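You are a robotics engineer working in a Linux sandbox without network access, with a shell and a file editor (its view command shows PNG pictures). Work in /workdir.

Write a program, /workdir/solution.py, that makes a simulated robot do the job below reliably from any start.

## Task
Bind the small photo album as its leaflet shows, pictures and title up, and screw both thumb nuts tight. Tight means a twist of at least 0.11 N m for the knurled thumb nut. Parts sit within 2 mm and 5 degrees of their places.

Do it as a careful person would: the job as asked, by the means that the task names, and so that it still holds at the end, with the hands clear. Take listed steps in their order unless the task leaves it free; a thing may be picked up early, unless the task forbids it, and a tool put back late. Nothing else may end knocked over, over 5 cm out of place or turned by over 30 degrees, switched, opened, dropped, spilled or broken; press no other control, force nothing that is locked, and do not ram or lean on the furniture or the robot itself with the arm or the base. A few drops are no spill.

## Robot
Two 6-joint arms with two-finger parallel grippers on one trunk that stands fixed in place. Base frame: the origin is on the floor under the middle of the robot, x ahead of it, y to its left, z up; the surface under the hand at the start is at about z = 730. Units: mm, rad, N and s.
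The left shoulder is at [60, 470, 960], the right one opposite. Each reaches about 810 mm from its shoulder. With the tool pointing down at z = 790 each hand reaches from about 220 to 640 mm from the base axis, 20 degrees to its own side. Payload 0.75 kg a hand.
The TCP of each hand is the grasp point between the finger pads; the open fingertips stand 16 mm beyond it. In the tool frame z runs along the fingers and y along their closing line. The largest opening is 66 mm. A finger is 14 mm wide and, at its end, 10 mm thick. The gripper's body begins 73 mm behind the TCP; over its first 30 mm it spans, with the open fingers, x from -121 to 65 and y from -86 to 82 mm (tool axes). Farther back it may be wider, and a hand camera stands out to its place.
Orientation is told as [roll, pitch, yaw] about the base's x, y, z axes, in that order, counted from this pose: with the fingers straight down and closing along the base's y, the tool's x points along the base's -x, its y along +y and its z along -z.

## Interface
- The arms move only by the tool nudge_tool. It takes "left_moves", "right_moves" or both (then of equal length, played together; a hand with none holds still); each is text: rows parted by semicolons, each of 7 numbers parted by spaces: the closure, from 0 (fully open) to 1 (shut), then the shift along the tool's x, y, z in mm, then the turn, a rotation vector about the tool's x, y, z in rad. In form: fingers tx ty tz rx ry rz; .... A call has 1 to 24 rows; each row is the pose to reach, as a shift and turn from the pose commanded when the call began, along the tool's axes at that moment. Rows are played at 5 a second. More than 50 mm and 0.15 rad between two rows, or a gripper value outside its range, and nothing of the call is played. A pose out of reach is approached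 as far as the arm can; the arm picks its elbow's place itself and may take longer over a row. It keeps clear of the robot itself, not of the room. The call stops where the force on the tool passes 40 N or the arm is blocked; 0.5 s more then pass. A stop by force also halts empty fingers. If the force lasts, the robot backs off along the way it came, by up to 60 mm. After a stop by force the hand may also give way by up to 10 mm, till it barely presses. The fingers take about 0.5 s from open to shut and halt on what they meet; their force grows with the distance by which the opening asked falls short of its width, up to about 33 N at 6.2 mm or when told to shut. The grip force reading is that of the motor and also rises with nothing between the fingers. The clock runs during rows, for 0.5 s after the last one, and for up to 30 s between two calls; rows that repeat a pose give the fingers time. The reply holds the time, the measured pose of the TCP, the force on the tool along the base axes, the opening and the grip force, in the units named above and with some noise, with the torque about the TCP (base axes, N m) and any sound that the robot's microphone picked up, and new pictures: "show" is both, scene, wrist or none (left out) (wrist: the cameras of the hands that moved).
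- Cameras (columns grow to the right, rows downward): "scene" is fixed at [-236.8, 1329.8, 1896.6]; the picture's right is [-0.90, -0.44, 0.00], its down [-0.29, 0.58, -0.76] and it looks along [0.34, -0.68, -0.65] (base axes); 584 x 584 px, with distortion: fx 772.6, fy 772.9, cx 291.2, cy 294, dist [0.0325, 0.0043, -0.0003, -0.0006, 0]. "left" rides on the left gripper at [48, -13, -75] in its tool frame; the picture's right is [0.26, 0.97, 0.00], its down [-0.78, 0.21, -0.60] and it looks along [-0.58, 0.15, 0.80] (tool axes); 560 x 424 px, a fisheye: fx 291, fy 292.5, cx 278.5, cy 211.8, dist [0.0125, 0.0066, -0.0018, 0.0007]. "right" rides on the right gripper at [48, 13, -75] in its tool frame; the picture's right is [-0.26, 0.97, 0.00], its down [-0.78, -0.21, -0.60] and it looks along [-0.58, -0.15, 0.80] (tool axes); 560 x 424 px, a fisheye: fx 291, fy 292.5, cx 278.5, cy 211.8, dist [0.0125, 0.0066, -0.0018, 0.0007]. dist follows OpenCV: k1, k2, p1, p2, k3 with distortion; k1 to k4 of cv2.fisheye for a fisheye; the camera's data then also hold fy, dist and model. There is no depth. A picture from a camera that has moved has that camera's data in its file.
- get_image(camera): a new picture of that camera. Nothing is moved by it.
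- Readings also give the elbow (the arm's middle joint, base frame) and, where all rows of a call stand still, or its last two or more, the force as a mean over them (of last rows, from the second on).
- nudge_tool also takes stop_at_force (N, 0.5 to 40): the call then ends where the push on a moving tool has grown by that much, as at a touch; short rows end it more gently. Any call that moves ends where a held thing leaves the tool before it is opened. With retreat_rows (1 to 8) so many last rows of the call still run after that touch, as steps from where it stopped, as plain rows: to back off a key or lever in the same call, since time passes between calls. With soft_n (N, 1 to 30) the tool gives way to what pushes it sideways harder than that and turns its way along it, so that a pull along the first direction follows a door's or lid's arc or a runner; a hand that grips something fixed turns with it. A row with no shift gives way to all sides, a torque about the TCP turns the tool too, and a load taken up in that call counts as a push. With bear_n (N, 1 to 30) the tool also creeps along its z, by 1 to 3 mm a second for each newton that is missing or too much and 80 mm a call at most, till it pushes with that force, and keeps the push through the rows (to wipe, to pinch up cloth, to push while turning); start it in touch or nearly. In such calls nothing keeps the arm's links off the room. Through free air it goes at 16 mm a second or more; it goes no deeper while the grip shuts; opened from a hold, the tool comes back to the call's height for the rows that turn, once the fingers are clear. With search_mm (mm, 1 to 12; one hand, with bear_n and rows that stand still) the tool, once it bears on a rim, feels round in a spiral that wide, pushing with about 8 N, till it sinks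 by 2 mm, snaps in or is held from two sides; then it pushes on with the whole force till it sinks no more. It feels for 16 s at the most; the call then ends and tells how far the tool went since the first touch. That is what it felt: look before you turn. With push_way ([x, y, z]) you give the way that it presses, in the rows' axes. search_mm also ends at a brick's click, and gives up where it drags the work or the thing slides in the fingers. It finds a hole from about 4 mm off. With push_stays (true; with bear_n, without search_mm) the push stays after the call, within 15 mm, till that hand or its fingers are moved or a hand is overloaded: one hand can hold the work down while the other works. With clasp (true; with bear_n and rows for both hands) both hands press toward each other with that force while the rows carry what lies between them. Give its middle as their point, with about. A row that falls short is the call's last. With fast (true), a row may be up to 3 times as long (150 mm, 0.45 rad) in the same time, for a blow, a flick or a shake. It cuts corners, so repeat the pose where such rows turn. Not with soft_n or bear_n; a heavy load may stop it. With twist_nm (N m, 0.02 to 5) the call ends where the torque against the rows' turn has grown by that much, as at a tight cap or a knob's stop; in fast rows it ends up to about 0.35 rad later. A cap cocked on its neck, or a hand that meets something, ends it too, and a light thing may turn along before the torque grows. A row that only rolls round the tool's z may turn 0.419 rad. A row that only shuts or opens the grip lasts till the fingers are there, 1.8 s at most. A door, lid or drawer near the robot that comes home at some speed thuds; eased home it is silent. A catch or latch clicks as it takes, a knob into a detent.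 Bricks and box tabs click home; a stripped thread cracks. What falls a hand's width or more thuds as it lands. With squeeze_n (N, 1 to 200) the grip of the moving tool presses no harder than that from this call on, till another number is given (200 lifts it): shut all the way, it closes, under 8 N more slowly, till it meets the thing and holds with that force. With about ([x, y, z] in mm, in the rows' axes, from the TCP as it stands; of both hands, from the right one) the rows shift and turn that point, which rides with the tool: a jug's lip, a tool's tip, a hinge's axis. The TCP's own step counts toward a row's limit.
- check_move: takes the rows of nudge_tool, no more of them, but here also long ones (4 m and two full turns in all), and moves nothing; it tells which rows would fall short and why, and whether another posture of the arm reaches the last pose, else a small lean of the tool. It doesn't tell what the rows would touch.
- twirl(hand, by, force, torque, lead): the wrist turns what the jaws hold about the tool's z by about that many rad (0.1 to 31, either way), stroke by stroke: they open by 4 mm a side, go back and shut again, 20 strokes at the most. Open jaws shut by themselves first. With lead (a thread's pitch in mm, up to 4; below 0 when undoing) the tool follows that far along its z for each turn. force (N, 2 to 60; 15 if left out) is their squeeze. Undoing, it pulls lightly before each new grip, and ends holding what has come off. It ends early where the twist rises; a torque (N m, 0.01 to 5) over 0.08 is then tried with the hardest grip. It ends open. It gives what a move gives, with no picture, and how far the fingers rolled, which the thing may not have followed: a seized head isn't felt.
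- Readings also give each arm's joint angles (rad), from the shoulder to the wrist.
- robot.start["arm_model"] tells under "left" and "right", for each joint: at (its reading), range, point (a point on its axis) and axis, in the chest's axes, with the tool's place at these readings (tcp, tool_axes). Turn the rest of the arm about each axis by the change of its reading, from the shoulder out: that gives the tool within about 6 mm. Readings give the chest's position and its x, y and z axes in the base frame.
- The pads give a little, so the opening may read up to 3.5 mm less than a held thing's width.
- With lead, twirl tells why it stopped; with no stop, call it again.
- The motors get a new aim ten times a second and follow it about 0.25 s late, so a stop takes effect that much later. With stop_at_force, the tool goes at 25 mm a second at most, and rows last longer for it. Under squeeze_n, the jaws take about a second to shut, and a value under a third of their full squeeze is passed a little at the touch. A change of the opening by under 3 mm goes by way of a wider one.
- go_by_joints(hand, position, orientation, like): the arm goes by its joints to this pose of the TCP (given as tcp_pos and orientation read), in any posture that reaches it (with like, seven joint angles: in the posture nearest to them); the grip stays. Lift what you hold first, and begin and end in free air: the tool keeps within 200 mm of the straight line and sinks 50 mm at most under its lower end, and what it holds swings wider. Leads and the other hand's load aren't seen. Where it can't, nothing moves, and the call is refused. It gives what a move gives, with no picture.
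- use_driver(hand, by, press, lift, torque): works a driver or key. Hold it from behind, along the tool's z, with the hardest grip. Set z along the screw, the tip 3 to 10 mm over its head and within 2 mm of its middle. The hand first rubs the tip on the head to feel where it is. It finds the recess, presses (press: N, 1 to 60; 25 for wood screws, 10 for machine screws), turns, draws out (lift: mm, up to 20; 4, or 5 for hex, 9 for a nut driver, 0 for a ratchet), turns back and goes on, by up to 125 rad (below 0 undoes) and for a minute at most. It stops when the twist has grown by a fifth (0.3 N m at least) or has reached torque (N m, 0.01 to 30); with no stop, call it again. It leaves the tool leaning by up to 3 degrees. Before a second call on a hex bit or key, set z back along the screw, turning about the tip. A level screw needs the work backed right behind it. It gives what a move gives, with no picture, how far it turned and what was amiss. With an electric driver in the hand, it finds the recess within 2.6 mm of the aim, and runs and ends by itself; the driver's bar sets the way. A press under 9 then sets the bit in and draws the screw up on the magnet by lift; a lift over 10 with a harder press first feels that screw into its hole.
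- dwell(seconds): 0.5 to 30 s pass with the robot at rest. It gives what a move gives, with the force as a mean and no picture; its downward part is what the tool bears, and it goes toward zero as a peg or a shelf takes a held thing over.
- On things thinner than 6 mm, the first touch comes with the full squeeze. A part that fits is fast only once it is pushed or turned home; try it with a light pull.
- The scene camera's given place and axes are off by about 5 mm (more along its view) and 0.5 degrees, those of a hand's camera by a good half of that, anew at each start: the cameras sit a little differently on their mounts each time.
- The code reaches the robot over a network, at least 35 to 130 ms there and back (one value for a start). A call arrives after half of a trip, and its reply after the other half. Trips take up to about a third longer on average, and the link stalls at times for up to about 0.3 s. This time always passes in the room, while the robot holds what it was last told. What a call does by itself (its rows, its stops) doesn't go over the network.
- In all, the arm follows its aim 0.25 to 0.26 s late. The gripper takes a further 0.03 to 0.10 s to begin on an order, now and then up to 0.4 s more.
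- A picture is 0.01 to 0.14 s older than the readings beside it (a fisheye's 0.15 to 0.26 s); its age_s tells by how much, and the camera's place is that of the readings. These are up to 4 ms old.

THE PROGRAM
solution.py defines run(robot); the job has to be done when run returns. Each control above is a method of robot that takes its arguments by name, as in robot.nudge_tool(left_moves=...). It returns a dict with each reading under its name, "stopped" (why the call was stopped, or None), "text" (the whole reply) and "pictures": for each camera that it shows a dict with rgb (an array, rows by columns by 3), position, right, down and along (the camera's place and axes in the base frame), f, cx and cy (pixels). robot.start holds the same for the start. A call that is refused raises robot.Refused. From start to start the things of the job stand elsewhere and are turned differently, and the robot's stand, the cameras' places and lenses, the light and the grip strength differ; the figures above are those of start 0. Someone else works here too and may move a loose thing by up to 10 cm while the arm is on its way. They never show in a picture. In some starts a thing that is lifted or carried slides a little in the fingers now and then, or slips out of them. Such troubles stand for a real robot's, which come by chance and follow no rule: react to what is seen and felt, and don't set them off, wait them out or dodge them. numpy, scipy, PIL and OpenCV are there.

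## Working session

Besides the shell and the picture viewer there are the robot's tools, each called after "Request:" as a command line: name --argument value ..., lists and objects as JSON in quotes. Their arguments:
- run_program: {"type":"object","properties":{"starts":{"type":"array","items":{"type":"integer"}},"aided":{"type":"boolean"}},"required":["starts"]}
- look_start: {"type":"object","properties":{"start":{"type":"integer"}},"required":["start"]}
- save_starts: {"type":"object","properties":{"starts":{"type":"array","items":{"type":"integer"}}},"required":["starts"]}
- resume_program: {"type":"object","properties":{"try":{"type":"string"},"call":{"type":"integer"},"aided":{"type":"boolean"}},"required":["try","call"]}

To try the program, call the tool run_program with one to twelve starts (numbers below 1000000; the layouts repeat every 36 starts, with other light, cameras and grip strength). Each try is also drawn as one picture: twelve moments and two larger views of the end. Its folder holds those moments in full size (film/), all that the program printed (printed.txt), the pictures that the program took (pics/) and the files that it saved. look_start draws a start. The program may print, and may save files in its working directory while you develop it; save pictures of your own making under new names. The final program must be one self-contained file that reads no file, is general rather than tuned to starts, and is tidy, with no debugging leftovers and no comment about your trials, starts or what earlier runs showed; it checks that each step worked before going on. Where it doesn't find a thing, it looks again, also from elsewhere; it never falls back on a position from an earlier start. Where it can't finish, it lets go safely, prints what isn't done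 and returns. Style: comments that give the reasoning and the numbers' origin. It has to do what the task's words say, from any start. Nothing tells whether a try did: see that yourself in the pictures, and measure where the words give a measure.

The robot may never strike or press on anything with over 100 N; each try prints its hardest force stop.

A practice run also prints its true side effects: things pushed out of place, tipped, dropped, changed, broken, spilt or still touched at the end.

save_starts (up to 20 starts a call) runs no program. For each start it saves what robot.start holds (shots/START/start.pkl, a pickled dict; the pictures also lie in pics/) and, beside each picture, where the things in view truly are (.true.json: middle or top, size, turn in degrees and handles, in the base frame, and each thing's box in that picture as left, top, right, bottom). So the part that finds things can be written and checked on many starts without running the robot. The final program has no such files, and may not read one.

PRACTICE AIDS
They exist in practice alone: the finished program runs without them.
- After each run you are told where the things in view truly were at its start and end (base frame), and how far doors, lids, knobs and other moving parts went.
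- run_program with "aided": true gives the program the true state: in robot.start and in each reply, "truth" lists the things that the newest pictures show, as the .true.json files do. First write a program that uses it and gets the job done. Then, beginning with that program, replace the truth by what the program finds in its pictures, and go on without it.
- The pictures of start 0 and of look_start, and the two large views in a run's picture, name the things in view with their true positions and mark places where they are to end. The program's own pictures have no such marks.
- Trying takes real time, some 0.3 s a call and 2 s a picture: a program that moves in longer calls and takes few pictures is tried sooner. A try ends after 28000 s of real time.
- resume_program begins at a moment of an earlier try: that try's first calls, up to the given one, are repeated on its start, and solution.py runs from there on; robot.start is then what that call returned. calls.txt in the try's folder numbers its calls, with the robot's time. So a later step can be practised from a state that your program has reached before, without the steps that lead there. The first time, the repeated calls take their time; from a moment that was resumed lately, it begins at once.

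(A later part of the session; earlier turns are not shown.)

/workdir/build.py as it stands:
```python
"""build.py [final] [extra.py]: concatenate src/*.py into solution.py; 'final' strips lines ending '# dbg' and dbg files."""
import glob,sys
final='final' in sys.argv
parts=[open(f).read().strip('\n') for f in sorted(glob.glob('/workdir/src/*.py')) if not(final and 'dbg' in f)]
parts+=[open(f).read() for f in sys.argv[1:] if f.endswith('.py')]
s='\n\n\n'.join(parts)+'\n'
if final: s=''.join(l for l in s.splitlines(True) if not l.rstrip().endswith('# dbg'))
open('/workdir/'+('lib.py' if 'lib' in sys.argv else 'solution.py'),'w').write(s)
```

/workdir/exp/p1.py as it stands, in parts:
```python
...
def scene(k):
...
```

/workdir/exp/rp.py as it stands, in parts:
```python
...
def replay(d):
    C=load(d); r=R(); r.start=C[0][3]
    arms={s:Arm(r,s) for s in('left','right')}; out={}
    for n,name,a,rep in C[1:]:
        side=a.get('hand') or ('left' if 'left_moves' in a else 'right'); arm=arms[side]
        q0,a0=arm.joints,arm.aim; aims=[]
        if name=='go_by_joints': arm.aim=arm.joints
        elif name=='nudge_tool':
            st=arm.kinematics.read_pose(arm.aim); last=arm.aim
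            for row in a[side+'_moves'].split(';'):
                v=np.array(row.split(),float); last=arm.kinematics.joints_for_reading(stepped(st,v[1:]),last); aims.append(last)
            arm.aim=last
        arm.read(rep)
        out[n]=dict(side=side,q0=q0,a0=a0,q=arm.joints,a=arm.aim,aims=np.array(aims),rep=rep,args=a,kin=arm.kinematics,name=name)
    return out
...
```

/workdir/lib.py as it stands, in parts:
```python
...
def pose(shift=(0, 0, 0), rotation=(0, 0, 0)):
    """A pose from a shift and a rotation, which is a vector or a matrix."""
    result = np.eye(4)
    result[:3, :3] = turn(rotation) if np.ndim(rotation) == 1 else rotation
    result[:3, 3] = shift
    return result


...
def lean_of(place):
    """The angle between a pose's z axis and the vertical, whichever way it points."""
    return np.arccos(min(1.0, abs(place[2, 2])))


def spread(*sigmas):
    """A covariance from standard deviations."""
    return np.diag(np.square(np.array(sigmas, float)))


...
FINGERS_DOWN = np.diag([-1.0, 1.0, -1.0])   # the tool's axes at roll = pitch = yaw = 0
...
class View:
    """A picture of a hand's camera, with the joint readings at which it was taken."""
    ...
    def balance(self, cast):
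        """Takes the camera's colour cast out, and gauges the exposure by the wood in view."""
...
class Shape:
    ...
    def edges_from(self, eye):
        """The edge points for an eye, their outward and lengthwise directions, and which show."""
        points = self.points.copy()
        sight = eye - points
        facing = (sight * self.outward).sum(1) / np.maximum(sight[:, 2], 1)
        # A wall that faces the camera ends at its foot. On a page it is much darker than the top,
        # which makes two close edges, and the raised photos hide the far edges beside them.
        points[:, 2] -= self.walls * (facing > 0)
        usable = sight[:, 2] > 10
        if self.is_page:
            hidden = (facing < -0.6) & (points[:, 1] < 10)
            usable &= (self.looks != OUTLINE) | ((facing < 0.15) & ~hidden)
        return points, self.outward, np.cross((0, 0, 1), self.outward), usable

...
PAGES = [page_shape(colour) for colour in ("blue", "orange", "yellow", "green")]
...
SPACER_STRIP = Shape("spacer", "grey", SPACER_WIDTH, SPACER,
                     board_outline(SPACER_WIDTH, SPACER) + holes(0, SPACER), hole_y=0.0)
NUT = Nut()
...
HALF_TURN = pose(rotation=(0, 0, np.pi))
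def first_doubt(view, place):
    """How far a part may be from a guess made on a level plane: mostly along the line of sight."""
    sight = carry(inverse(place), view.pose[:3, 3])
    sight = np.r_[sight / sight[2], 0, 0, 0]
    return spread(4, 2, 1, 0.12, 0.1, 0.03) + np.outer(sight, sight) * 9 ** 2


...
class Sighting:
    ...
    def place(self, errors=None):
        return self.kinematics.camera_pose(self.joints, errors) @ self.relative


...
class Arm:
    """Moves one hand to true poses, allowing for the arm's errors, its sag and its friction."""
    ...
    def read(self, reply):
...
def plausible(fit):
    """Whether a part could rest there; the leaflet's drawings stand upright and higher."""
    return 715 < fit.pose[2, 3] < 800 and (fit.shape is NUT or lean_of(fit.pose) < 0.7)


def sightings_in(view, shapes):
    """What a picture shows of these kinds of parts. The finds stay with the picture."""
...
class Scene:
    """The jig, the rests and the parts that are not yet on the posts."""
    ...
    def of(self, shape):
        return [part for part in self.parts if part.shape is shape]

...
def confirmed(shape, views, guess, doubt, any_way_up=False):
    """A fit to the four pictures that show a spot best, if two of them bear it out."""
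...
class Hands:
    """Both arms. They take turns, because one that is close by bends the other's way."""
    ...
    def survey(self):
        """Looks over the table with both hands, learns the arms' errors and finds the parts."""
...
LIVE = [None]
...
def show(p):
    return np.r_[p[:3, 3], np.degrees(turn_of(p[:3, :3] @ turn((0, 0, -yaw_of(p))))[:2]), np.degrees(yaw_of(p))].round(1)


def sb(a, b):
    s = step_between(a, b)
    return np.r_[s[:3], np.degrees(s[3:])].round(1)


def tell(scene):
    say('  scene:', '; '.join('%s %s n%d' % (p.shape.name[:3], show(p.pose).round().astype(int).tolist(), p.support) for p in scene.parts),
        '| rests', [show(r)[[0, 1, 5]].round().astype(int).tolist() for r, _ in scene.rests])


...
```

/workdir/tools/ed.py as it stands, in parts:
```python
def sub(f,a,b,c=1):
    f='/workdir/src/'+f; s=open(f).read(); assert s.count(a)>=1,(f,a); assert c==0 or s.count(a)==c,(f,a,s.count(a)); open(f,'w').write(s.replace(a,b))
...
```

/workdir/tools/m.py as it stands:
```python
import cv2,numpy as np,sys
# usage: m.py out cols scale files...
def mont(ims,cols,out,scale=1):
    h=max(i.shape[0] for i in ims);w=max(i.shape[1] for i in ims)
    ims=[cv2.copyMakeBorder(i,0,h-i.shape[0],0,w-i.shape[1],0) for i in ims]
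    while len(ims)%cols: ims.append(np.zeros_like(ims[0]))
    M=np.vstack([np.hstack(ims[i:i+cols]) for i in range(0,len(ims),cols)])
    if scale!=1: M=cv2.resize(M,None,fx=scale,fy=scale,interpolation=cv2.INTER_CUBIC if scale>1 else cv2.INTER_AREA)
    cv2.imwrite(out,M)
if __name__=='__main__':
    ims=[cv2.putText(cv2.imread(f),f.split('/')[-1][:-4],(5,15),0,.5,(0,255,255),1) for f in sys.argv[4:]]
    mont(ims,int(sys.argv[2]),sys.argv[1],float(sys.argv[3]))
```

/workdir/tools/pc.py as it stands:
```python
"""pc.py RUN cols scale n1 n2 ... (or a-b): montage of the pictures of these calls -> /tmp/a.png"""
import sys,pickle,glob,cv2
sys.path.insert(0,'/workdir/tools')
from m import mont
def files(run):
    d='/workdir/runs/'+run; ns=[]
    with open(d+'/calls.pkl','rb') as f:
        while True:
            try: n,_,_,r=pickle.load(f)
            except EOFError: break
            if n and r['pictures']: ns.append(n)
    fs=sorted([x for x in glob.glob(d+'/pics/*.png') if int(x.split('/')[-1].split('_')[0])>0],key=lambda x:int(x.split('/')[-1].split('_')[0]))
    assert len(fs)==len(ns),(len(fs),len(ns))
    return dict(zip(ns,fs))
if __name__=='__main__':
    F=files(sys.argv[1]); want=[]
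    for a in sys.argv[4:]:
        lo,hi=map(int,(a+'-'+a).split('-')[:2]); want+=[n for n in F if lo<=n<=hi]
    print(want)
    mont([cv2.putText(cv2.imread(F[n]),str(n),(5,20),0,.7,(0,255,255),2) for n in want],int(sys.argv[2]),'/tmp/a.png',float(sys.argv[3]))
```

View /tmp/a.png

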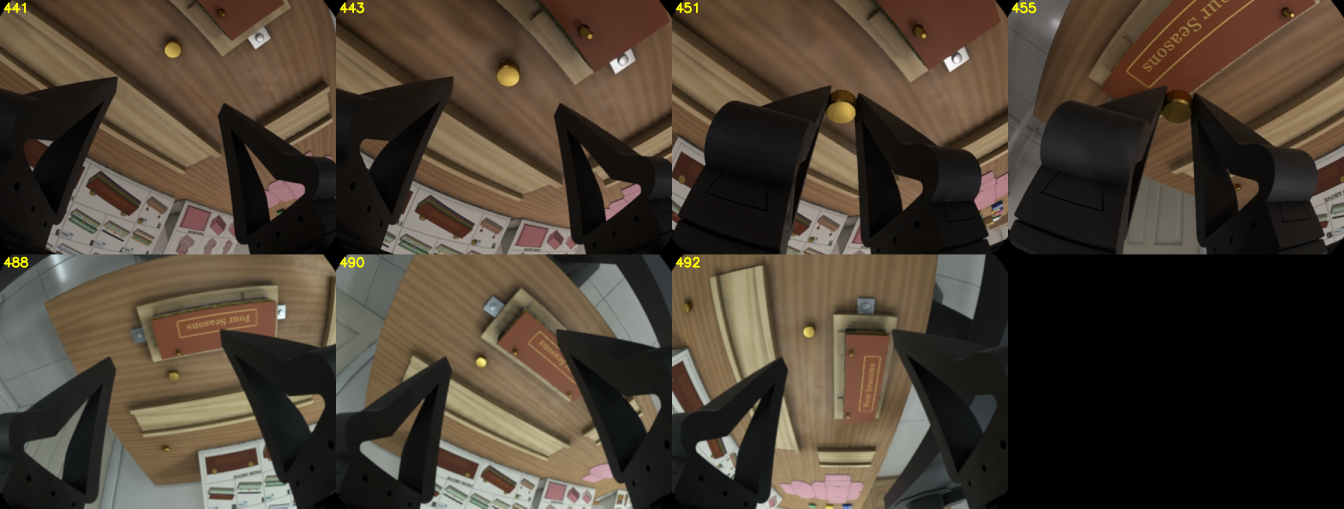

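```bash
cd /workdir && python build.py lib >/dev/null; python exp/rp.py runs/022_start3 454-466; python exp/rp.py runs/022_start11 267-273; cat src/b_kinematics.py; python - <<'E'
import sys; sys.path.insert(0,'exp')
from rp import *
o=replay('runs/022_start3')
for n in (459,460,461,462): print(n,o[n]['q'],o[n]['rep']['text'][:700]) if n in(460,461) else print(n,o[n]['q'])
o=replay('runs/022_start11')
for n in (270,271): print(n,o[n]['q'],o[n]['rep']['text'][:900])
E
```

```text
454 l 5 daim [  -2.3  107.3   84.2    0.8 -133.6   -8.1] dq [  -2.5   65.5   86.6    5.  -139.2  -20.7] lead [-1.3  9.6 -1.8  8.6  4.  -3.2] dx [ -1.3   5.3 -59.9] Fz 3.0
455 l 2 daim [0. 0. 0. 0. 0. 0.] dq [-0.2  1.3 -1.3 -0.1  2.  -0. ] lead [-1.1  8.3 -0.6  8.7  2.  -3.2] dx [-0.   0.2 -0.4] Fz 2.6
456 l 4 daim [  0.2  16.9  -6.7  -5.5 -21.5  14.7] dq [ -0.3  22.6  -7.4  -0.8 -11.6   5.4] lead [-0.6  2.6  0.1  4.1 -8.   6.1] dx [  1.   -0.9 -10.1] Fz 1.6
457 l 6 daim [  5.1  27.7  20.2  -4.6 -36.4   0.1] dq [  1.9  25.5  14.5  -7.4 -37.5   5.1] lead [ 2.6  4.8  5.8  6.9 -6.9  1.2] dx [ -0.4   1.5 -17.7] Fz 2.4
458 l 4 daim [ 0.1  8.3  0.   0.  -0.  -0. ] dq [ 1.   1.3  0.7 -4.3 -5.3  5.3] lead [ 1.7 11.8  5.1 11.2 -1.6 -4.2] dx [ 0.4 -0.4 -0.8] Fz 6.6
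459 l 5 daim [ -5.  -96.4 -17.6   8.6  61.2   0.5] dq [ -0.2 -49.2  -1.4   6.1  53.5   4. ] lead [ -3.2 -35.3 -11.1  13.6   6.2  -7.6] dx [-2.3  1.3 26.4] Fz -4.7
460 l 6 daim [  16.1  181.3 -266.6   -0.8  124.9   12.7] dq [  11.8  139.8 -267.3    3.3  121.8   13.4] lead [  1.1   6.1 -10.4   9.5   9.3  -8.4] dx [ 10.9 -34.6  -0.7] Fz -0.1
461 l 5 daim [ -3.9  18.4   0.2  -5.9 -36.2  -7.3] dq [ -1.   21.6 -16.5  -4.6 -25.4 -10.2] lead [-1.8  2.9  6.3  8.2 -1.5 -5.4] dx [ 4.6 -4.7 -6.6] Fz 1.8
462 l 6 daim [  0.4  21.   13.6   0.2 -34.7  -0.2] dq [  0.   14.   15.3  -0.8 -38.3  -1.8] lead [-1.5 10.   4.6  9.3  2.  -3.8] dx [  0.8  -0.6 -11.9] Fz 4.0
463 l 4 daim [ 0.   0.9  0.   0.  -0.   0. ] dq [-0.1  2.  -0.2  0.   0.1 -0.1] lead [-1.3  8.8  4.7  9.2  1.9 -3.7] dx [-0.1  0.3 -1.2] Fz 4.9
464 l 4 daim [ 0.  2.  0.  0. -0. -0.] dq [-0.1  0.2 -0.8 -0.1  2.5  0.1] lead [-1.2 10.6  5.5  9.3 -0.7 -3.7] dx [-0.1  0.3 -0. ] Fz 3.3
465 l 2 daim [  1.9 -29.2  -1.2   1.1  -0.9  -0.2] dq [-0.3  0.5 -1.8  2.3  2.4 -1.4] lead [  1.1 -19.2   6.1   8.1  -3.9  -2.6] dx [-0.2 -0.1  0.2] Fz -0.3
466 l 3 daim [0. 0. 0. 0. 0. 0.] dq [ 0.2 -0.9  1.7 -0.  -0.9  0.2] lead [  0.9 -18.3   4.4   8.1  -3.1  -2.8] dx [-0.2  0.1 -0. ] Fz -1.6

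267 l 3 daim [0. 0. 0. 0. 0. 0.] dq [-1.8  1.8  1.4  0.9  0.9 -1.9] lead [-1.4 11.4  6.4  6.   0.3 -7.1] dx [-0.7  1.  -0.6] Fz 3.0
268 l 4 daim [  0.3  41.9   7.2 -20.9 -44.6  26.4] dq [ -2.1  36.1   3.8 -14.6 -40.4  13. ] lead [ 0.9 17.2  9.8 -0.3 -3.9  6.2] dx [  0.5  -0.  -10. ] Fz 3.0
269 l 4 daim [  6.1  51.9   3.7 -25.4 -51.2  32.6] dq [  4.5  51.    6.2 -36.2 -52.6  46.6] lead [ 2.5 18.1  7.3 10.5 -2.6 -7.8] dx [ -0.4   0.5 -13.8] Fz 4.1
270 l 5 daim [  0.3  52.7   0.1 -33.8 -52.9  40.7] dq [  1.1  52.1   0.4 -28.7 -43.9  35.3] lead [  1.7  18.7   7.    5.4 -11.6  -2.4] dx [ -0.7   0.6 -13.3] Fz 11.6
271 l 3 daim [0. 0. 0. 0. 0. 0.] dq [ 0.9 -1.7  0.4 -4.3 -0.8 -2.6] lead [  0.8  20.4   6.6   9.7 -10.8   0.2] dx [ 0.5 -0.2  0.4] Fz 2.7
272 l 0 daim [ -0.8 -20.4  -6.6  -9.7  10.8  -0.2] dq [-2.4 -0.5 -0.9  5.6  2.  -3.5] lead [ 2.4  0.5  0.9 -5.6 -2.   3.5] dx [0.  0.2 0.2] Fz -2.2
273 l 3 daim [0. 0. 0. 0. 0. 0.] dq [ 0.9 -0.  -0.3  4.   0.6 -4.5] lead [ 1.6  0.6  1.2 -9.6 -2.6  8.1] dx [-0.4 -0.4 -0. ] Fz -0.5

# ---------------------------------------------------------------------------------- kinematics

JOINTS = [0, 1, 3, 4, 5, 6]                 # the third of the seven readings is no real joint
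FINGERS_DOWN = np.diag([-1.0, 1.0, -1.0])   # the tool's axes at roll = pitch = yaw = 0
WRIST_TO_TCP = 200.0
NEAREST, FARTHEST, STRETCHED = 200.0, 588.0, 606.0      # the wrist's distance from the shoulder

# The hand cameras' nominal places on the tool, from the robot's description.
CAMERA_MOUNT = {"left": pose((48, -13, -75), (-0.5435, -0.4184, 1.265)),
                "right": pose((48, 13, -75), (-0.4489, -0.5823, 1.760))}

# An arm's errors: six joint offsets (rad), the bend of the four loaded joints under the arm's
# weight (rad at a lever of 300 mm), and the camera's shift and turn on its mount. The spreads
# follow the description: joints off by degrees, the camera by some 3 mm and 0.3 degrees.
ERROR_USUAL = np.r_[np.zeros(6), -0.0015, 0.01, -0.007, -0.005, np.zeros(6)]
ERROR_SIGMA = np.r_[0.02, 0.02, 0.02, 0.04, 0.03, 0.04, [0.004] * 4, 3, 3, 4, [0.003] * 3]


class Kinematics:
    """Turns joint readings into poses and back, as read or with the arm's errors taken out."""

    def __init__(self, start, side):
        model = start["arm_model"][side]
        chest = np.round(start["chest position"])
        self.side = side
        self.at = np.array(model["at"])[JOINTS]
        self.limits = np.array(model["range"])[JOINTS]
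        self.points = np.array(model["point"])[JOINTS] + chest
        axes = np.array(model["axis"])[JOINTS]
        self.axes = axes / np.linalg.norm(axes, axis=1, keepdims=True)
        self.tool = pose(model["tcp"] + chest, turn_of(np.transpose(model["tool_axes"])))
        self.shoulder = self.points[1]
        self.unscrews = np.sign(self.axes[5, 2])    # the last joint's way; the arms are mirrored
        self.errors = ERROR_USUAL.copy()

    def chain(self, joints):
        """The tool's pose as the robot would read it, and each joint's axis and point."""
        place, axes, points = np.eye(4), np.empty((6, 3)), np.empty((6, 3))
        for i in range(6):
            axes[i], points[i] = place[:3, :3] @ self.axes[i], carry(place, self.points[i])
            rotation = turn(self.axes[i] * (joints[i] - self.at[i]))
            place = place @ pose(self.points[i] - rotation @ self.points[i], rotation)
        return place @ self.tool, axes, points

    def read_pose(self, joints):
        return self.chain(joints)[0]

    def jacobian(self, joints):
        """How the tool shifts and turns along the base's axes with each joint."""
        tool, axes, points = self.chain(joints)
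        return tool, np.hstack([np.cross(axes, tool[:3, 3] - points), axes]).T

    def joints_for_reading(self, place, seed):
        """The joints nearest to the seed that read as this pose; None if it is out of reach."""
        joints = np.array(seed, float)
        for _ in range(30):
            tool, jacobian = self.jacobian(joints)
            miss = np.r_[place[:3, 3] - tool[:3, 3], turn_of(place[:3, :3] @ tool[:3, :3].T)]
            step = np.linalg.lstsq(jacobian, miss, rcond=None)[0]
            joints += step * min(1.0, 0.4 / max(abs(step).max(), 1e-9))
            if abs(step).max() < 1e-5:
                return joints
        return None

    def stretch(self, tools):
        """A cost for each pose of the tool; it grows, at last without end, as the elbow or the
        wrist comes straight. There the arm moves coarsely and misjudges forces."""
        wrist = tools[..., :3, 3] - WRIST_TO_TCP * tools[..., :3, 2] - self.shoulder
        distance, level = np.linalg.norm(wrist, axis=-1), unit(wrist[..., :2])
        slope = np.arcsin(wrist[..., 2] / distance) - np.arccos(np.minimum(distance / STRETCHED, 1))
        bend = np.arccos(np.cos(slope) * (level * tools[..., :2, 2]).sum(-1)
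                         + np.sin(slope) * tools[..., 2, 2])
        costs = np.maximum(0, distance - 540) / 100 + (np.maximum(0, 0.9 - bend) / 0.25) ** 2
        return np.where((NEAREST + 15 < distance) & (distance < FARTHEST - 4), costs, np.inf)

    def joints_for(self, place):
        """The readings at which the tool truly stands at a pose; None if the arm can't take it."""
        def bearing(tool):
            wrist = carry(tool, (0, 0, -WRIST_TO_TCP)) - self.shoulder
            return np.arctan2(wrist[1], wrist[0]), np.linalg.norm(wrist)

        azimuth, distance = bearing(place)
        if not NEAREST < distance < FARTHEST:
            return None
        swing = azimuth - bearing(self.tool)[0]
        joints = np.array([self.at[0] + swing * self.axes[0, 2], 0.4, 1.2, 0, 1.5, self.at[5]])
        joints[5] += (yaw_of(place) - yaw_of(self.tool) - swing) * self.unscrews
        joints = self.joints_for_reading(place, joints)
        if joints is None:
            return None
        joints -= self.slack(joints, self.errors)
        joints[5] = (joints[5] + np.pi) % (2 * np.pi) - np.pi
        room = np.minimum(joints - self.limits[:, 0], self.limits[:, 1] - joints).min()
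        return joints if room > 0.08 and joints[4] > 0.35 else None     # a straight wrist locks

    def loads(self, joints):
        """The arm's weight on the four joints that bear it, as levers in units of 300 mm."""
        tool, axes, points = self.chain(joints)

        def lever(joint, weight_at):
            arm = weight_at - points[joint]
            return (arm[0] * axes[joint, 1] - arm[1] * axes[joint, 0]) / 300

        hand, wrist = tool[:3, 3], points[4]
        return np.array([1.2 * lever(1, points[2]) + (lever(1, wrist) + lever(1, hand)) / 2,
                         (lever(2, wrist) + lever(2, hand)) / 2, lever(3, hand), lever(4, hand)])

    def slack(self, joints, errors):
        """By how much each joint truly stands beyond its reading."""
        return errors[:6] + np.r_[0, errors[6:10] * self.loads(joints), 0]

    def true_pose(self, joints, errors=None):
        errors = self.errors if errors is None else errors
        return self.read_pose(joints + self.slack(joints, errors))

    def mount(self, errors=None):
        """The camera's pose in the tool's axes."""
        errors = self.errors if errors is None else errors
        nominal = CAMERA_MOUNT[self.side]
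        return pose(nominal[:3, 3] + errors[10:13], nominal[:3, :3] @ turn(errors[13:]))

    def camera_pose(self, joints, errors=None):
        return self.true_pose(joints, errors) @ self.mount(errors)
459 [ 1.   0.8  1.2  0.1  1.  -0. ]
460 [ 1.   0.9  0.9  0.1  1.1 -0. ] time: 863.2
left_tcp_pos: [355.1, -56.3, 816.3]
left_orientation: [-0.068, -0.204, -1.023]
left_wrist_force: [-6.8, 11.8, -0.1]
left_ft_torque: [-0.19, -0.06, 0.01]
left_gripper_width: 16.4
left_gripper_force: 31.5
left_joint angles: [1.038, 0.916, 0.0, 0.935, 0.075, 1.086, -0.021]
left_elbow: [199.8, 232.2, 1095.1]
right_tcp_pos: [321.3, -502.1, 982.7]
right_orientation: [0.004, 0.016, -0.004]
right_wrist_force: [0.1, 0.2, -1.2]
right_ft_torque: [-0.01, -0.02, -0.01]
right_gripper_width: 65.8
right_gripper_force: 0.0
right_joint angles: [-0.124, -0.267, 0.0, 2.117, 0.002, 1.309, -0.12]
right_elbow: [39.5, -469.7, 1261.5]
left joints allow a turn about the tool's z of: [2.967, -2.967]
chest 
461 [ 1.   0.9  0.9  0.1  1.1 -0. ] time: 864.8
left_tcp_pos: [359.7, -61.0, 809.7]
left_orientation: [-0.061, -0.225, -1.033]
left_wrist_force: [-1.7, 2.4, 1.8]
left_ft_torque: [0.09, 0.14, 0.02]
left_gripper_width: 16.4
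left_gripper_force: 31.8
left_joint angles: [1.037, 0.939, 0.0, 0.918, 0.07, 1.061, -0.03]
left_elbow: [201.4, 232.4, 1090.0]
right_tcp_pos: [321.3, -502.1, 982.7]
right_orientation: [0.004, 0.016, -0.004]
right_wrist_force: [-0.7, 1.3, 0.9]
right_ft_torque: [0.02, 0.0, 0.01]
right_gripper_width: 65.8
right_gripper_force: 0.0
right_joint angles: [-0.124, -0.267, 0.0, 2.117, 0.002, 1.309, -0.12]
right_elbow: [39.5, -469.7, 1261.5]
left joints allow a turn about the tool's z of: [2.967, -2.967]
chest position: 
462 [ 1.   1.   0.9  0.1  1.  -0. ]
270 [ 0.7  0.3  2.5 -0.4  0.6 -0.6] time: 534.8
left_tcp_pos: [267.8, 355.6, 760.8]
left_orientation: [0.009, 0.229, -1.653]
left_wrist_force: [-3.3, -0.2, 11.6]
left_ft_torque: [0.21, 0.03, 0.08]
left_gripper_width: 24.7
left_gripper_force: 0.0
left_joint angles: [0.668, 0.281, 0.0, 2.459, -0.379, 0.555, -0.648]
left_elbow: [169.2, 385.3, 1231.6]
right_tcp_pos: [323.7, -501.5, 980.5]
right_orientation: [0.005, -0.009, 0.031]
right_wrist_force: [-0.6, -0.5, 0.5]
right_ft_torque: [-0.02, -0.02, -0.03]
right_gripper_width: 66.2
right_gripper_force: 0.1
right_joint angles: [-0.124, -0.272, 0.0, 2.129, 0.007, 1.279, -0.159]
right_elbow: [36.5, -469.4, 1265.6]
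left joints allow a turn about the tool's z of: [0.524, -3.665]
chest position: [-0.2, -0.2, 960.0]
chest axes: [[1.0, 0.0, 0.0002], [0.0, 1.0, 0.0001], [-0.0002, -0.0001, 1.0]]
271 [ 0.7  0.3  2.5 -0.4  0.6 -0.7] time: 535.7
left_tcp_pos: [268.3, 355.4, 761.2]
left_orientation: [0.011, 0.229, -1.66]
left_wrist_force: [1.5, -1.3, 2.7]
left_mean force: [-3.08, -0.9, 15.12]
left_ft_torque: [0.14, 0.04, -0.04]
left_gripper_width: 16.8
left_gripper_force: 0.1
left_joint angles: [0.667, 0.281, 0.0, 2.459, -0.38, 0.553, -0.654]
left_elbow: [169.2, 385.3, 1231.6]
right_tcp_pos: [323.7, -501.5, 980.5]
right_orientation: [0.005, -0.009, 0.031]
right_wrist_force: [-0.7, 0.8, -0.2]
right_mean force: [-0.06, 0.44, -0.18]
right_ft_torque: [0.03, 0.01, -0.03]
right_gripper_width: 66.2
right_gripper_force: 0.0
right_joint angles: [-0.124, -0.272, 0.0, 2.129, 0.007, 1.279, -0.159]
right_elbow: [36.5, -469.4, 1265.6]
left joints allow a turn about the tool's z of: [0.698, -3.665]
chest position: [-0.0, -0.2, 960.0]
chest axes: [[1.0, 0.0, -0.0001], [0.0, 1.0, 0.0001], [0.0001, -0.0001, 1.0]]
stops so far: 1, the h
```

```bash
cd /workdir && python tools/pc.py 022_start3 4 0.6 606-640
```

```text
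[611, 613, 628, 630, 632, 636, 638]
```

View /tmp/a.png

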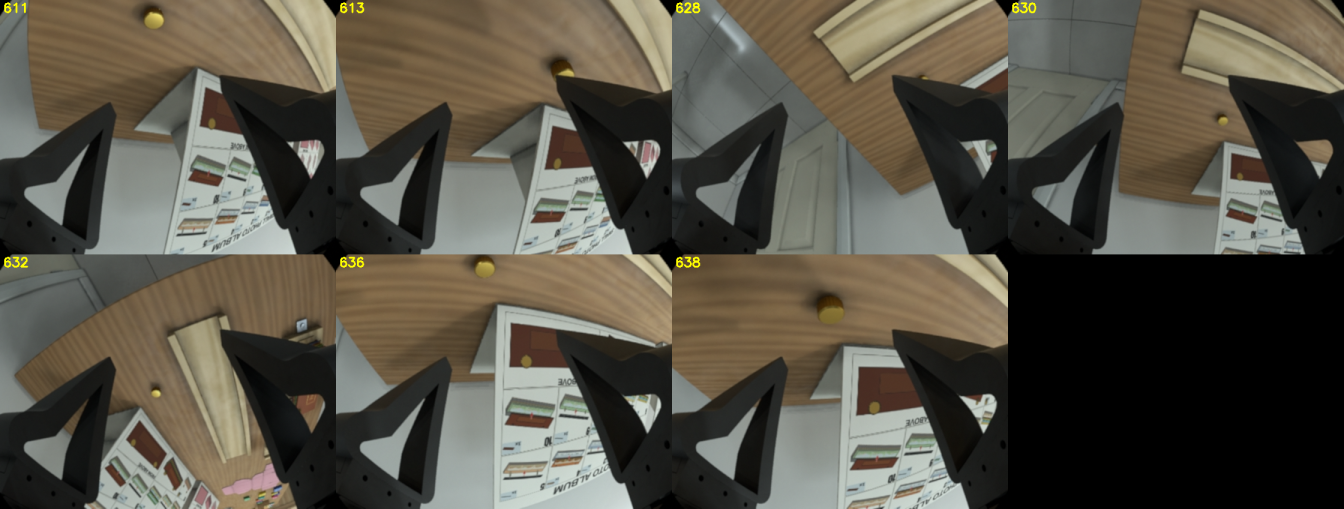

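```bash
cd /workdir && ls exp tools; cat tools/replay_prog.py; cat exp/t6.py | head -60; cat src/c_camera.py; ls runs/022_start6/pics | head -5; ls runs/022_start6
```

```text
exp:
ba.py
base.py
cal10.pkl
cal12.pkl
cal19.pkl
cal2.pkl
cal23.pkl
cal24.pkl
cal25.pkl
cal27.pkl
cal28.pkl
cal35.pkl
cal5.pkl
cal7.pkl
cam.py
col.pkl
ds.py
fing.pkl
fing.py
fing0.pkl
fing1.pkl
fing2.py
fing3.py
fr.py
fr2.py
fr3.py
kfit.py
kfit2.py
kin.py
l1.py
lay.py
o1
o2
p1.py
p2.py
rp.py
t1.py
t10.py
t11.py
t12.py
t13.py
t14.py
t15.py
t16.py
t17.py
t18.py
t19.py
t2.py
t3.py
t4.py
t5.py
t6.py
t7.py
t8.py
t9.py
x1.py
x2.py
x3.py
x4.py
x5.py
x6.py

tools:
ed.py
lg.sh
m.py
montage.py
pc.py
replay_prog.py
"""replay_prog.py RUN a b [split]: writes a solution.py that repeats calls a..b of a run with pictures (resume at call a-1)"""
import sys,pickle
run,a,b=sys.argv[1],int(sys.argv[2]),int(sys.argv[3]); L=[]
with open(f'/workdir/runs/{run}/calls.pkl','rb') as f:
    while True:
        try: n,name,args,r=pickle.load(f)
        except EOFError: break
        if a<=n<=b: L.append((name,args))
open('/workdir/solution.py','w').write(f'''L={L!r}
def run(robot):
    for name,args in L:
        if name=='nudge_tool': args['show']='both'
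        r=getattr(robot,name)(**args)
        print(r['stopped'],r['left_tcp_pos'],r['right_tcp_pos'])
''')
from ds import *
def name2shape(n):
    for sh in PAGES:
        if n.startswith(sh.colour): return sh
    return {'album front cover':FRONT_COVER,'album back cover':BACK_COVER,'album spacer':SPACER_STRIP,'knurled thumb nut':NUT}.get(n)
def priors(K,MI,free=False):
    P={}
    for h,k in K.items():
        I=np.diag(ERROR_SIGMA**-2.);e=ERROR_USUAL.copy();e[10:]=k.errors[10:]
        if not free: I[10:,10:]=np.linalg.inv(np.linalg.inv(MI[h])+spread(.3,.3,.3,.001,.001,.001))
        P[k]=(e,I)
    return P
def boot(s,free=False):
    K,V,T,MI=prep(s);TT={name2shape(t['name']):t for t in T};S=[]
    for h in K:
        for v in V[h][:9]:
            P=Plan(v,747)
            for sh in PAGES+[FRONT_COVER,BACK_COVER]:
                if sh not in TT: continue
                for f in find_in_view(sh,P):
                    if np.linalg.norm(f.pose[:2,3]-TT[sh]['centre'][:2])<45:
                        if sh is BACK_COVER and f.pose[1,0]>0: f=Fit(sh,[v],f.pose@HALF_TURN,first_doubt(v,f.pose@HALF_TURN))
                        if np.cos(yaw_of(f.pose)-np.radians(TT[sh]['yaw']))>.9: S.append(Sighting(f));break
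    m0={h:K[h].errors[10:13].copy() for h in K}
    pl=calibrate(priors(K,MI,free),S)
    for h in K:
        for v in V[h]: v.refresh()
    return K,V,T,TT,S,pl,m0
if __name__=='__main__':
    for s in map(int,sys.argv[1:]):
        K,V,T,TT,S,pl,m0=boot(s,True)
        print(s,len(S),'misfit',np.percentile([x.misfit for x in S],[50,80,95]),'mount diff',*[K[h].errors[10:13]-m0[h] for h in K])
        print('   ',' '.join('%s%s'%(sh.name[:2],(carry(p,(0,0,(18 if sh is BACK_COVER else sh.height/2)))-TT[sh]['centre']).round(1)) for sh,p in pl.items()))
        pickle.dump(({h:K[h].errors for h in K},{sh.name:p for sh,p in pl.items()}),open(f'cal{s}.pkl','wb'))
# ------------------------------------------------------------------------------------ pictures

FULL_OPENING = 66.0
FINGERTIP = 16.0        # the fingertips stand this far beyond the TCP

# Each material's colour as (ln R/G, ln B/G), from its palest, under glare, to its deepest.
# The table's wood is the reference for a camera's colour cast.
TABLE_COLOUR = np.array([0.29, -0.31])
COLOURS = {"table": ((0.21, -0.17), (0.35, -0.42)), "pine": ((0.13, -0.17), (0.26, -0.44)),
           "pink": ((0.28, 0.06), (0.34, 0.07)), "grey": ((0.03, 0.04), (0.05, -0.01)),
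           "brown": ((0.44, -0.16), (0.68, -0.48)), "orange": ((0.46, -0.50), (0.56, -0.62)),
           "yellow": ((0.13, -0.64), (0.16, -0.85)), "brass": ((0.22, -0.66), (0.30, -0.95)),
           "green": ((-0.18, -0.30), (-0.32, -0.50)), "blue": ((-0.14, 0.19), (-0.28, 0.33)),
           "knurl": ((0.40, -0.86), (0.52, -1.28))}      # brass that mirrors the table


def colour_table():
    """For each material, its likelihood over colours from -1.28 to 1.27 by 0.01."""
    span = np.arange(-128, 128) / 100
    chroma, likes = grid(span, span)[..., :2], {}
    for name, (pale, deep) in COLOURS.items():
        way = np.subtract(deep, pale)
        off = chroma - pale - np.clip((chroma - pale) @ way / (way @ way), 0, 1)[..., None] * way
        likes[name] = (1 + (off ** 2).sum(2) / 0.07 ** 2) ** -4
    total = sum(likes.values()) + 0.01
    table = {name: like / total for name, like in likes.items()}
    table["bare"] = table["table"] + table["pine"] + table["pink"]
    # In shade the yellow page comes close to brass, and polished brass close to yellow.
    table["yellow"], table["brass"] = (table["yellow"] + table["brass"] / 2,
                                       table["brass"] + table["knurl"] + table["yellow"] / 2)
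    return {name: np.float32(like) for name, like in table.items()}


COLOUR_TABLE = colour_table()


def finger_outline(opening, side):
    """The tip's two corners and the edges that run up from them, in the tool's axes.

    These are the lines of a finger that the hand's camera sees against the background.
    """
    inner = side * opening / 2
    return (np.array([8.69, inner + side * 0.11, 16.79]), np.array([0.19, side * 0.49, -1]),
            np.array([-1.36, inner - side * 0.12, 16.03]), np.array([-0.35, side * 0.09, -1]))


def sample(image, pixels):
    """The image's values at pixels (rows by columns by 2), interpolated; zero outside it."""
    return cv2.remap(image, pixels.astype(np.float32), None, cv2.INTER_LINEAR)


def chroma_of(rgb):
    logs = np.log(rgb + 4)
    return np.dstack([logs[..., 0] - logs[..., 1], logs[..., 2] - logs[..., 1]])


class View:
    """A picture of a hand's camera, with the joint readings at which it was taken."""

    def __init__(self, kinematics, picture, joints, opening):
        self.kinematics, self.joints, self.opening = kinematics, joints, opening
        self.picture = picture["rgb"]
        self.focal = np.array([picture["f"], picture["fy"]])
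        self.centre = np.array([picture["cx"], picture["cy"]])
        self.distortion = np.array(picture["dist"])
        self.chroma, self.level, self.sightings = None, 100.0, {}
        self.refresh()

    def refresh(self):
        """Works out again what depends on the arm's errors."""
        self.tool = self.kinematics.true_pose(self.joints)
        self.pose = self.tool @ self.kinematics.mount()
        self.clear = self.clear_of_hand()

    @property
    @functools.lru_cache(maxsize=6)
    def rgb(self):
        return cv2.GaussianBlur(self.picture.astype(np.float32), (0, 0), 0.7)

    def lens(self, points):
        """Pixels of points that are given in the camera's axes."""
        radius = np.hypot(points[..., 0], points[..., 1]) + 1e-9
        angle = np.minimum(np.arctan2(radius, points[..., 2]), 1.4)
        (k1, k2, k3, k4), square = self.distortion, angle * angle
        bent = angle * (1 + square * (k1 + square * (k2 + square * (k3 + square * k4))))
        return points[..., :2] * (bent / radius)[..., None] * self.focal + self.centre

    def pixels(self, points):
        return self.lens(carry(inverse(self.pose), points))

    def clear_of_hand(self):
        """1 where the picture shows the room, 0 at the fingers and the lens's dark corners."""
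        height, width = self.picture.shape[:2]
        clear = np.zeros((height, width), np.uint8)
        cv2.circle(clear, (width // 2, height // 2), 305, 1, -1)
        clear[:2] = clear[-45:] = clear[:, :2] = clear[:, -2:] = 0
        from_tool = inverse(self.kinematics.mount())
        for side in (1, -1):
            near, up_near, far, up_far = finger_outline(self.opening, side)
            inner = side * self.opening / 2
            blade = [corner + up * rise for rise in (0, 15, 30, 45, 60, 80)
                     for corner, up in ((near, up_near), (far, up_far))]
            blade += [near + (0.05 * rise, side * 0.56 * rise, -rise) for rise in (30, 60)]
            bracket = [(x, inner + side * y, z) for x in (-5, 19) for y in (12, 46)
                       for z in (-27, -70)]
            for solid in (blade, bracket):
                outline = cv2.convexHull(np.int32(self.lens(carry(from_tool, solid)).round()))
                cv2.fillConvexPoly(clear, outline, 0)
                cv2.polylines(clear, [outline], True, 0, 3)
        return clear

    def balance(self, cast):
        """Takes the camera's colour cast out, and gauges the exposure by the wood in view."""
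        rgb = self.rgb
        steps = np.uint16(np.clip((chroma_of(rgb) - np.float32(cast)) * 100 + 128.5, 0, 255))
        self.chroma = steps[..., 0] + 256 * steps[..., 1]       # an index into the colour table
        light, clear = rgb @ np.full(3, 1 / 3, np.float32), self.clear > 0
        wood = np.r_[light[clear & (self.colour("table") > 0.6)],
                     light[clear & (self.colour("pine") > 0.6)] / 1.3]
        self.level = np.median(wood) if len(wood) > 2000 else 100.0

    def colour(self, name):
        """For each pixel, how likely it is to show this material."""
        like = COLOUR_TABLE[name].take(self.chroma)
        if name == "grey":
            like *= np.clip((1.0 - self.rgb[..., 1] / self.level) / 0.25, 0, 1)
        if name == "brass":     # a lamp's reflection in it is overexposed
            red, green, blue = cv2.split(self.picture)
            like[(red > 245) & (green > 215) & (blue < 225)] = 1
        return like


def colour_cast(views):
    """A camera's colour cast: how far the commonest wood-like colour is from the table's."""
    chroma = np.vstack([chroma_of(view.rgb)[::4, ::4][view.clear[::4, ::4] > 0] for view in views])
    middle = TABLE_COLOUR
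    for radius in (0.2, 0.15, 0.1, 0.07, 0.07, 0.07):
        middle = chroma[np.linalg.norm(chroma - middle, axis=1) < radius].mean(0)
    return middle - TABLE_COLOUR


def calibrate_mount(views):
    """Finds the camera's place on the tool from the open fingers' outline.

    The fingers stay put in the pictures while the room changes, so the pictures' mean shows them
    dark on an even ground. Returns the mount's six errors and their information matrix.
    """
    view, kinematics = views[0], views[0].kinematics
    mean = cv2.GaussianBlur(np.mean([v.picture.mean(2) for v in views], 0), (0, 0), 0.7)
    points, along = [], []
    for side in (1, -1):
        near, up_near, far, up_far = finger_outline(FULL_OPENING, side)
        for start, way, steps in ((far, up_far, np.linspace(3, 22, 14)),
                                  (near, up_near, np.linspace(3, 22, 14)),
                                  (near, far - near, (0.3, 0.5, 0.7))):
            points += [start + way * step for step in steps]
            along += [way * (side if way is up_near else -side)] * len(steps)
    points, along = np.array(points), np.array(along)

    def shown(mount_errors, spots):
        return view.lens(carry(inverse(kinematics.mount(np.r_[np.zeros(10), mount_errors])), spots))

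    errors, prior = np.zeros(6), np.diag(ERROR_SIGMA[10:] ** -2.0)
    for reach in (24, 16, 10, 5, 3, 3):
        pixels = shown(errors, points)
        outward = (shown(errors, points + 0.01 * along) - pixels)[:, ::-1] * (1, -1)
        outward /= np.linalg.norm(outward, axis=1, keepdims=True)
        offsets = np.arange(-reach - 1, reach + 1.1, 0.5)
        light = sample(np.float32(mean), pixels[:, None] + offsets[:, None] * outward[:, None])
        rise = light[:, 2:] - light[:, :-2]
        edge = offsets[1:-1][0] + 0.5 * peak_places(rise, np.argmax(rise[:, 1:-1], 1) + 1)
        slopes = np.column_stack([((shown(errors + d, points) - pixels) * outward).sum(1) / 1e-4
                                  for d in np.eye(6) * 1e-4])
        step = np.zeros(6)
        for _ in range(4):
            weight = 3 / (1 + ((edge - slopes @ step) / max(0.5, reach / 4)) ** 2)
            information = slopes.T @ (slopes * weight[:, None]) + prior
            step = np.linalg.solve(information, slopes.T @ (weight * edge) - prior @ errors)
        errors += step
    return errors, information


def peak_places(curves, peaks):
    """Where the curves (rows) peak, between their samples, given one inner sample for each."""
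    rows = np.arange(len(curves)).reshape((-1,) + (1,) * (peaks.ndim - 1))
    before, top, after = (curves[rows, peaks + k] for k in (-1, 0, 1))
    return peaks + np.clip(0.5 * (before - after) / np.minimum(before - 2 * top + after, -1e-6),
                           -0.5, 0.5)
000_left.json
000_left.png
000_right.json
000_right.png
000_scene.json
calls.pkl
calls.txt
film
film.png
pics
printed.txt
say.txt
solution.py
```

```bash
cd /workdir && cat tools/pc.py; cat exp/ds.py; cat > exp/off.py <<'E'
"""Offline views of a recorded run: R=Run('022_start6'); R.view(call); R.scene (after survey); R.arms"""
import sys,pickle,os,glob; sys.path.insert(0,'/workdir')
import lib
from lib import *
np.set_printoptions(precision=1,suppress=True,linewidth=200)
def load(d):
    out=[]
    with open(d+'/calls.pkl','rb') as f:
        while True:
            try: out.append(pickle.load(f))
            except EOFError: break
    return out
class Run:
    def __init__(s,name,fresh=False):
        s.d=d='/workdir/runs/'+name; s.C=load(d); s.start=s.C[0][3]; s.n=0; s.offline=True; s.Refused=RuntimeError
        files=sorted(glob.glob(d+'/pics/*.png'),key=lambda f:int(os.path.basename(f).split('_')[0])); files=[f for f in files if int(os.path.basename(f).split('_')[0])>0]
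        s.file=dict(zip([c[0] for c in s.C[1:] if c[3]['pictures']],files))
        lib.LIVE[0]=s
        if os.path.exists(d+'/cal.pkl') and not fresh:
            s.arms=[Arm(s,h) for h in('left','right')]
            cal,jig=pickle.load(open(d+'/cal.pkl','rb'))
            for a,(e,c) in zip(s.arms,cal): a.kinematics.errors,a.cast=e,c
            s.scene=Scene(jig)
        else:
            s.hands=Hands(s); s.arms=s.hands.arms; s.scene=s.hands.survey()
            pickle.dump(([(a.kinematics.errors,a.cast) for a in s.arms],s.scene.jig),open(d+'/cal.pkl','wb'))
    def reply(s,n):
        r=s.C[n][3]
        return dict(r,pictures={k:dict(p,rgb=cv2.imread(s.file[n])[...,::-1].copy()) for k,p in r['pictures'].items()})
    def nudge_tool(s,**a):
        if a.get('show'):
            s.n=min(n for n in s.file if n>s.last); s.last=s.n
        else: s.n=min(s.n+1,min(n for n in s.file if n>s.last)-1)
        return s.reply(s.n) if a.get('show') else s.C[s.n][3]
    last=0
    go_by_joints=nudge_tool
    def arm_at(s,n):
        a=s.C[n][2]; arm=s.arms[(a.get('hand') or ('left' if 'left_moves' in a else 'right'))=='right']; arm.read(s.C[n][3]); return arm
    def view(s,n):
        arm=s.arm_at(n); v=View(arm.kinematics,s.reply(n)['pictures'][arm.side],arm.joints,arm.opening); v.balance(arm.cast); v.number=n; return v
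    def views(s,a,b): return [s.view(n) for n in s.file if a<=n<=b]
E
cd exp; OMP_NUM_THREADS=1 python - <<'E'
from off import *
import time
t=time.time();R=Run('022_start10');tell(R.scene);print(time.time()-t)
p=R.scene.of(PAGES[0])[0]
for n in (70,71,72,73): a=R.arm_at(n); print(n,a.opening,sb(p.pose@pose(rotation=FINGERS_DOWN),a.tool),sb(p.pose@HALF_TURN@pose(rotation=FINGERS_DOWN),a.tool),R.C[n][3]['left_gripper_force'])
R=Run('022_start6');tell(R.scene)
E
```

```text
"""pc.py RUN cols scale n1 n2 ... (or a-b): montage of the pictures of these calls -> /tmp/a.png"""
import sys,pickle,glob,cv2
sys.path.insert(0,'/workdir/tools')
from m import mont
def files(run):
    d='/workdir/runs/'+run; ns=[]
    with open(d+'/calls.pkl','rb') as f:
        while True:
            try: n,_,_,r=pickle.load(f)
            except EOFError: break
            if n and r['pictures']: ns.append(n)
    fs=sorted([x for x in glob.glob(d+'/pics/*.png') if int(x.split('/')[-1].split('_')[0])>0],key=lambda x:int(x.split('/')[-1].split('_')[0]))
    assert len(fs)==len(ns),(len(fs),len(ns))
    return dict(zip(ns,fs))
if __name__=='__main__':
    F=files(sys.argv[1]); want=[]
    for a in sys.argv[4:]:
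        lo,hi=map(int,(a+'-'+a).split('-')[:2]); want+=[n for n in F if lo<=n<=hi]
    print(want)
    mont([cv2.putText(cv2.imread(F[n]),str(n),(5,20),0,.7,(0,255,255),2) for n in want],int(sys.argv[2]),'/tmp/a.png',float(sys.argv[3]))
"""offline survey dataset"""
import sys,pickle,json,subprocess,time
sys.path[:0]=['/workdir','/workdir/tools']
import os
if not os.environ.get('NB'): subprocess.run(['python','/workdir/build.py','lib'])
from lib import *
from m import mont
np.set_printoptions(precision=2,suppress=True,linewidth=200)
STARTS=[2,5,7,10,12,19,23,24,25,27,28,35]
def reading(r,h): return pose(r[h+'_tcp_pos'],Rotation.from_euler('xyz',r[h+'_orientation']).as_matrix()@FINGERS_DOWN)
def load(s,path=None):
    st=pickle.load(open(f'/workdir/shots/{s}/start.pkl','rb'));LG=pickle.load(open(path or f'/workdir/runs/005_start{s}/log.pkl','rb'))
    K={h:Kinematics(st,h) for h in('left','right')};V={h:[] for h in K}
    for l in LG:
        r=l['rep'];h=l['h']
        if r.get('pictures') and h+'_tcp_pos' in r:
            q=K[h].joints_for_reading(reading(r,h),np.array(r[h+'_joint angles'])[JOINTS])
            V[h].append(View(K[h],r['pictures'][h],q,r[h+'_gripper_width']))
    T={}
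    for l in LG:
        for t in l['rep'].get('truth',[]): T[t['name'],tuple(t['centre'])]=t
    return K,V,list(T.values())
def prep(s):
    K,V,T=load(s);MI={}
    for h in K:
        op=[v for v in V[h] if v.opening>64]
        K[h].errors[10:],MI[h]=calibrate_mount(op)
        for v in V[h]: v.refresh()
        c=colour_cast(op[:8])
        for v in V[h]: v.balance(c)
    return K,V,T,MI
PAL={'bare':(90,90,90),'brown':(20,40,140),'orange':(0,140,255),'yellow':(0,255,255),'green':(0,200,0),'blue':(255,80,0),'grey':(255,0,255)}
def classim(v):
    I=sum(v.colour(n)[...,None]*np.float32(c) for n,c in PAL.items());I=np.maximum(I,v.colour('brass')[...,None]*np.float32((255,0,0)))
    return np.uint8(np.clip(I,0,255)*(.4+.6*v.clear[...,None]))
def bgr(v): return v.picture[...,::-1].copy()
calibrated 25 misfit [1.  2.7 3.6] [318.9 -10.5 743.5   0.   -0.  -91.8]
calibrated 50 misfit [1.8 3.1 7.6] [333.   -2.9 743.7  -0.1  -0.  -90.1]
calibrated 58 misfit [1.8 3.2 8.1] [333.   -2.9 743.6  -0.   -0.  -90.2]
  scene: blu [441, 385, 737, 0, 17, -89] n493; spa [366, 295, 746, -3, 18, 99] n326; spa [476, 94, 743, 3, -11, 52] n149; spa [280, 281, 747, -2, 0, 100] n129; ora [457, 70, 742, 0, -15, 108] n261; yel [297, 244, 748, 0, 1, -106] n223; gre [507, -188, 741, 2, 13, 82] n330; fro [569, 236, 738, -8, 3, -92] n485; thu [404, -28, 728, 0, 1, 0] n104; thu [268, -50, 730, 0, 0, 0] n91 | rests [[522, -14, 90], [345, 291, 9]]
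36.93782019615173
70 65.8 [ 19.2  -2.5 -12.7 -16.9  19.5  -3. ] [-19.2   2.5 -12.7 -29.8 -25.9 172.5] 0.0
71 43.8 [ 18.5  -2.3 -14.8 -17.1  19.7  -3.3] [-18.5   2.3 -14.8 -30.1 -26.2 172.2] 29.1
72 3.8 [ 21.2 -17.  -55.3 -16.6  19.6  -3.5] [-21.2  17.  -55.3 -30.  -25.4 172.1] 29.0
73 3.8 [ 21.2 -16.9 -55.8 -16.6  19.6  -3.5] [-21.2  16.9 -55.8 -30.  -25.4 172.2] 29.0
calibrated 19 misfit [1.8 6.6 9.9] [331.8  -1.4 744.2   0.   -0.  -90. ]
calibrated 58 misfit [ 2.3  5.8 13.7] [332.5  -0.6 744.4   0.1   0.  -89.8]
calibrated 71 misfit [ 2.3  5.5 13.5] [331.3  -0.7 744.    0.1   0.  -89.8]
  scene: blu [466, 52, 743, 1, -10, 179] n600; spa [270, 179, 735, -6, 0, 98] n306; spa [585, 207, 738, 2, 31, 79] n276; spa [417, 324, 745, -3, 9, 114] n207; spa [313, 369, 745, -8, 14, 118] n178; ora [529, -200, 743, -1, 0, 2] n393; yel [358, 322, 748, 0, 0, 63] n526; gre [526, -112, 744, 0, 0, 2] n348; fro [525, -22, 744, 0, 1, 2] n545; thu [377, -140, 728, -2, -2, 0] n119; thu [267, 60, 730, 2, -1, 0] n71 | rests [[525, -20, 92], [383, 295, 26]]
```

```bash
cd /workdir
PYTHONPATH=tools python - <<'E'
from ed import *
sub('d_shapes','''        points[:, 2] -= self.walls * (facing > 0)
        usable = sight[:, 2] > 10
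''','''        points[:, 2] -= self.walls * ((facing > 0) == (sight[:, 2] > 0))
        usable = (sight[:, 2] > 10) | (self is SPACER_STRIP)    # a spacer's two sides are alike
''')
sub('h_scene','''    return 715 < fit.pose[2, 3] < 800 and (fit.shape is NUT or lean_of(fit.pose) < 0.7)
''','''    lean = abs(fit.pose[2, 0]) if fit.shape is SPACER_STRIP else lean_of(fit.pose)
    return 715 < fit.pose[2, 3] < 800 and (fit.shape is NUT or lean < 0.7)
''')
E
cat tools/ed.py; python build.py lib; cd exp; cat > t20.py <<'E'
from off import *
R=Run('022_start6')
for a,b in((209,213),(416,458),(459,501),(502,542)):
    V=R.views(a,b)
    print(a,b)
    for v in V:
        for s in sightings_in(v,[SPACER_STRIP]):
            g=s.place()
            if abs(g[0,3]-588)<40 and abs(g[1,3]-208)<40:
                print(' ',v.number,show(g),round(s.support))
                for roll in (0,1,-1):
                    g2=g@pose((0,0,1.5),(roll,0,0))@pose((0,0,-1.5))
                    f=confirmed(SPACER_STRIP,V,g2,first_doubt(v,g2) if roll==0 else spread(6,6,6,.2,.1,.03))
                    print('      ',roll,f and (f.pose[:3,3],f.pose[2,:3].round(2).tolist(),round(f.support),round(f.share,2)))
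E
OMP_NUM_THREADS=1 python t20.py
```

```text
def sub(f,a,b,c=1):
    f='/workdir/src/'+f; s=open(f).read(); assert s.count(a)>=1,(f,a); assert c==0 or s.count(a)==c,(f,a,s.count(a)); open(f,'w').write(s.replace(a,b))
def between(f,a,b,new):
    """replaces from the start of a up to (not including) b; b None = end of file"""
    f='/workdir/src/'+f; s=open(f).read(); assert s.count(a)==1,(f,a,s.count(a)); i=s.index(a); j=len(s) if b is None else s.index(b,i+1); open(f,'w').write(s[:i]+new+s[j:])
209 213
416 458
459 501
502 542Traceback (most recent call last):
  File "<stdin>", line 2, in <module>
  File "/workdir/tools/ed.py", line 2, in sub
    f='/workdir/src/'+f; s=open(f).read(); assert s.count(a)>=1,(f,a); assert c==0 or s.count(a)==c,(f,a,s.count(a)); open(f,'w').write(s.replace(a,b))
                           ~~~~^^^
FileNotFoundError: [Errno 2] No such file or directory: '/workdir/src/d_shapes'
```

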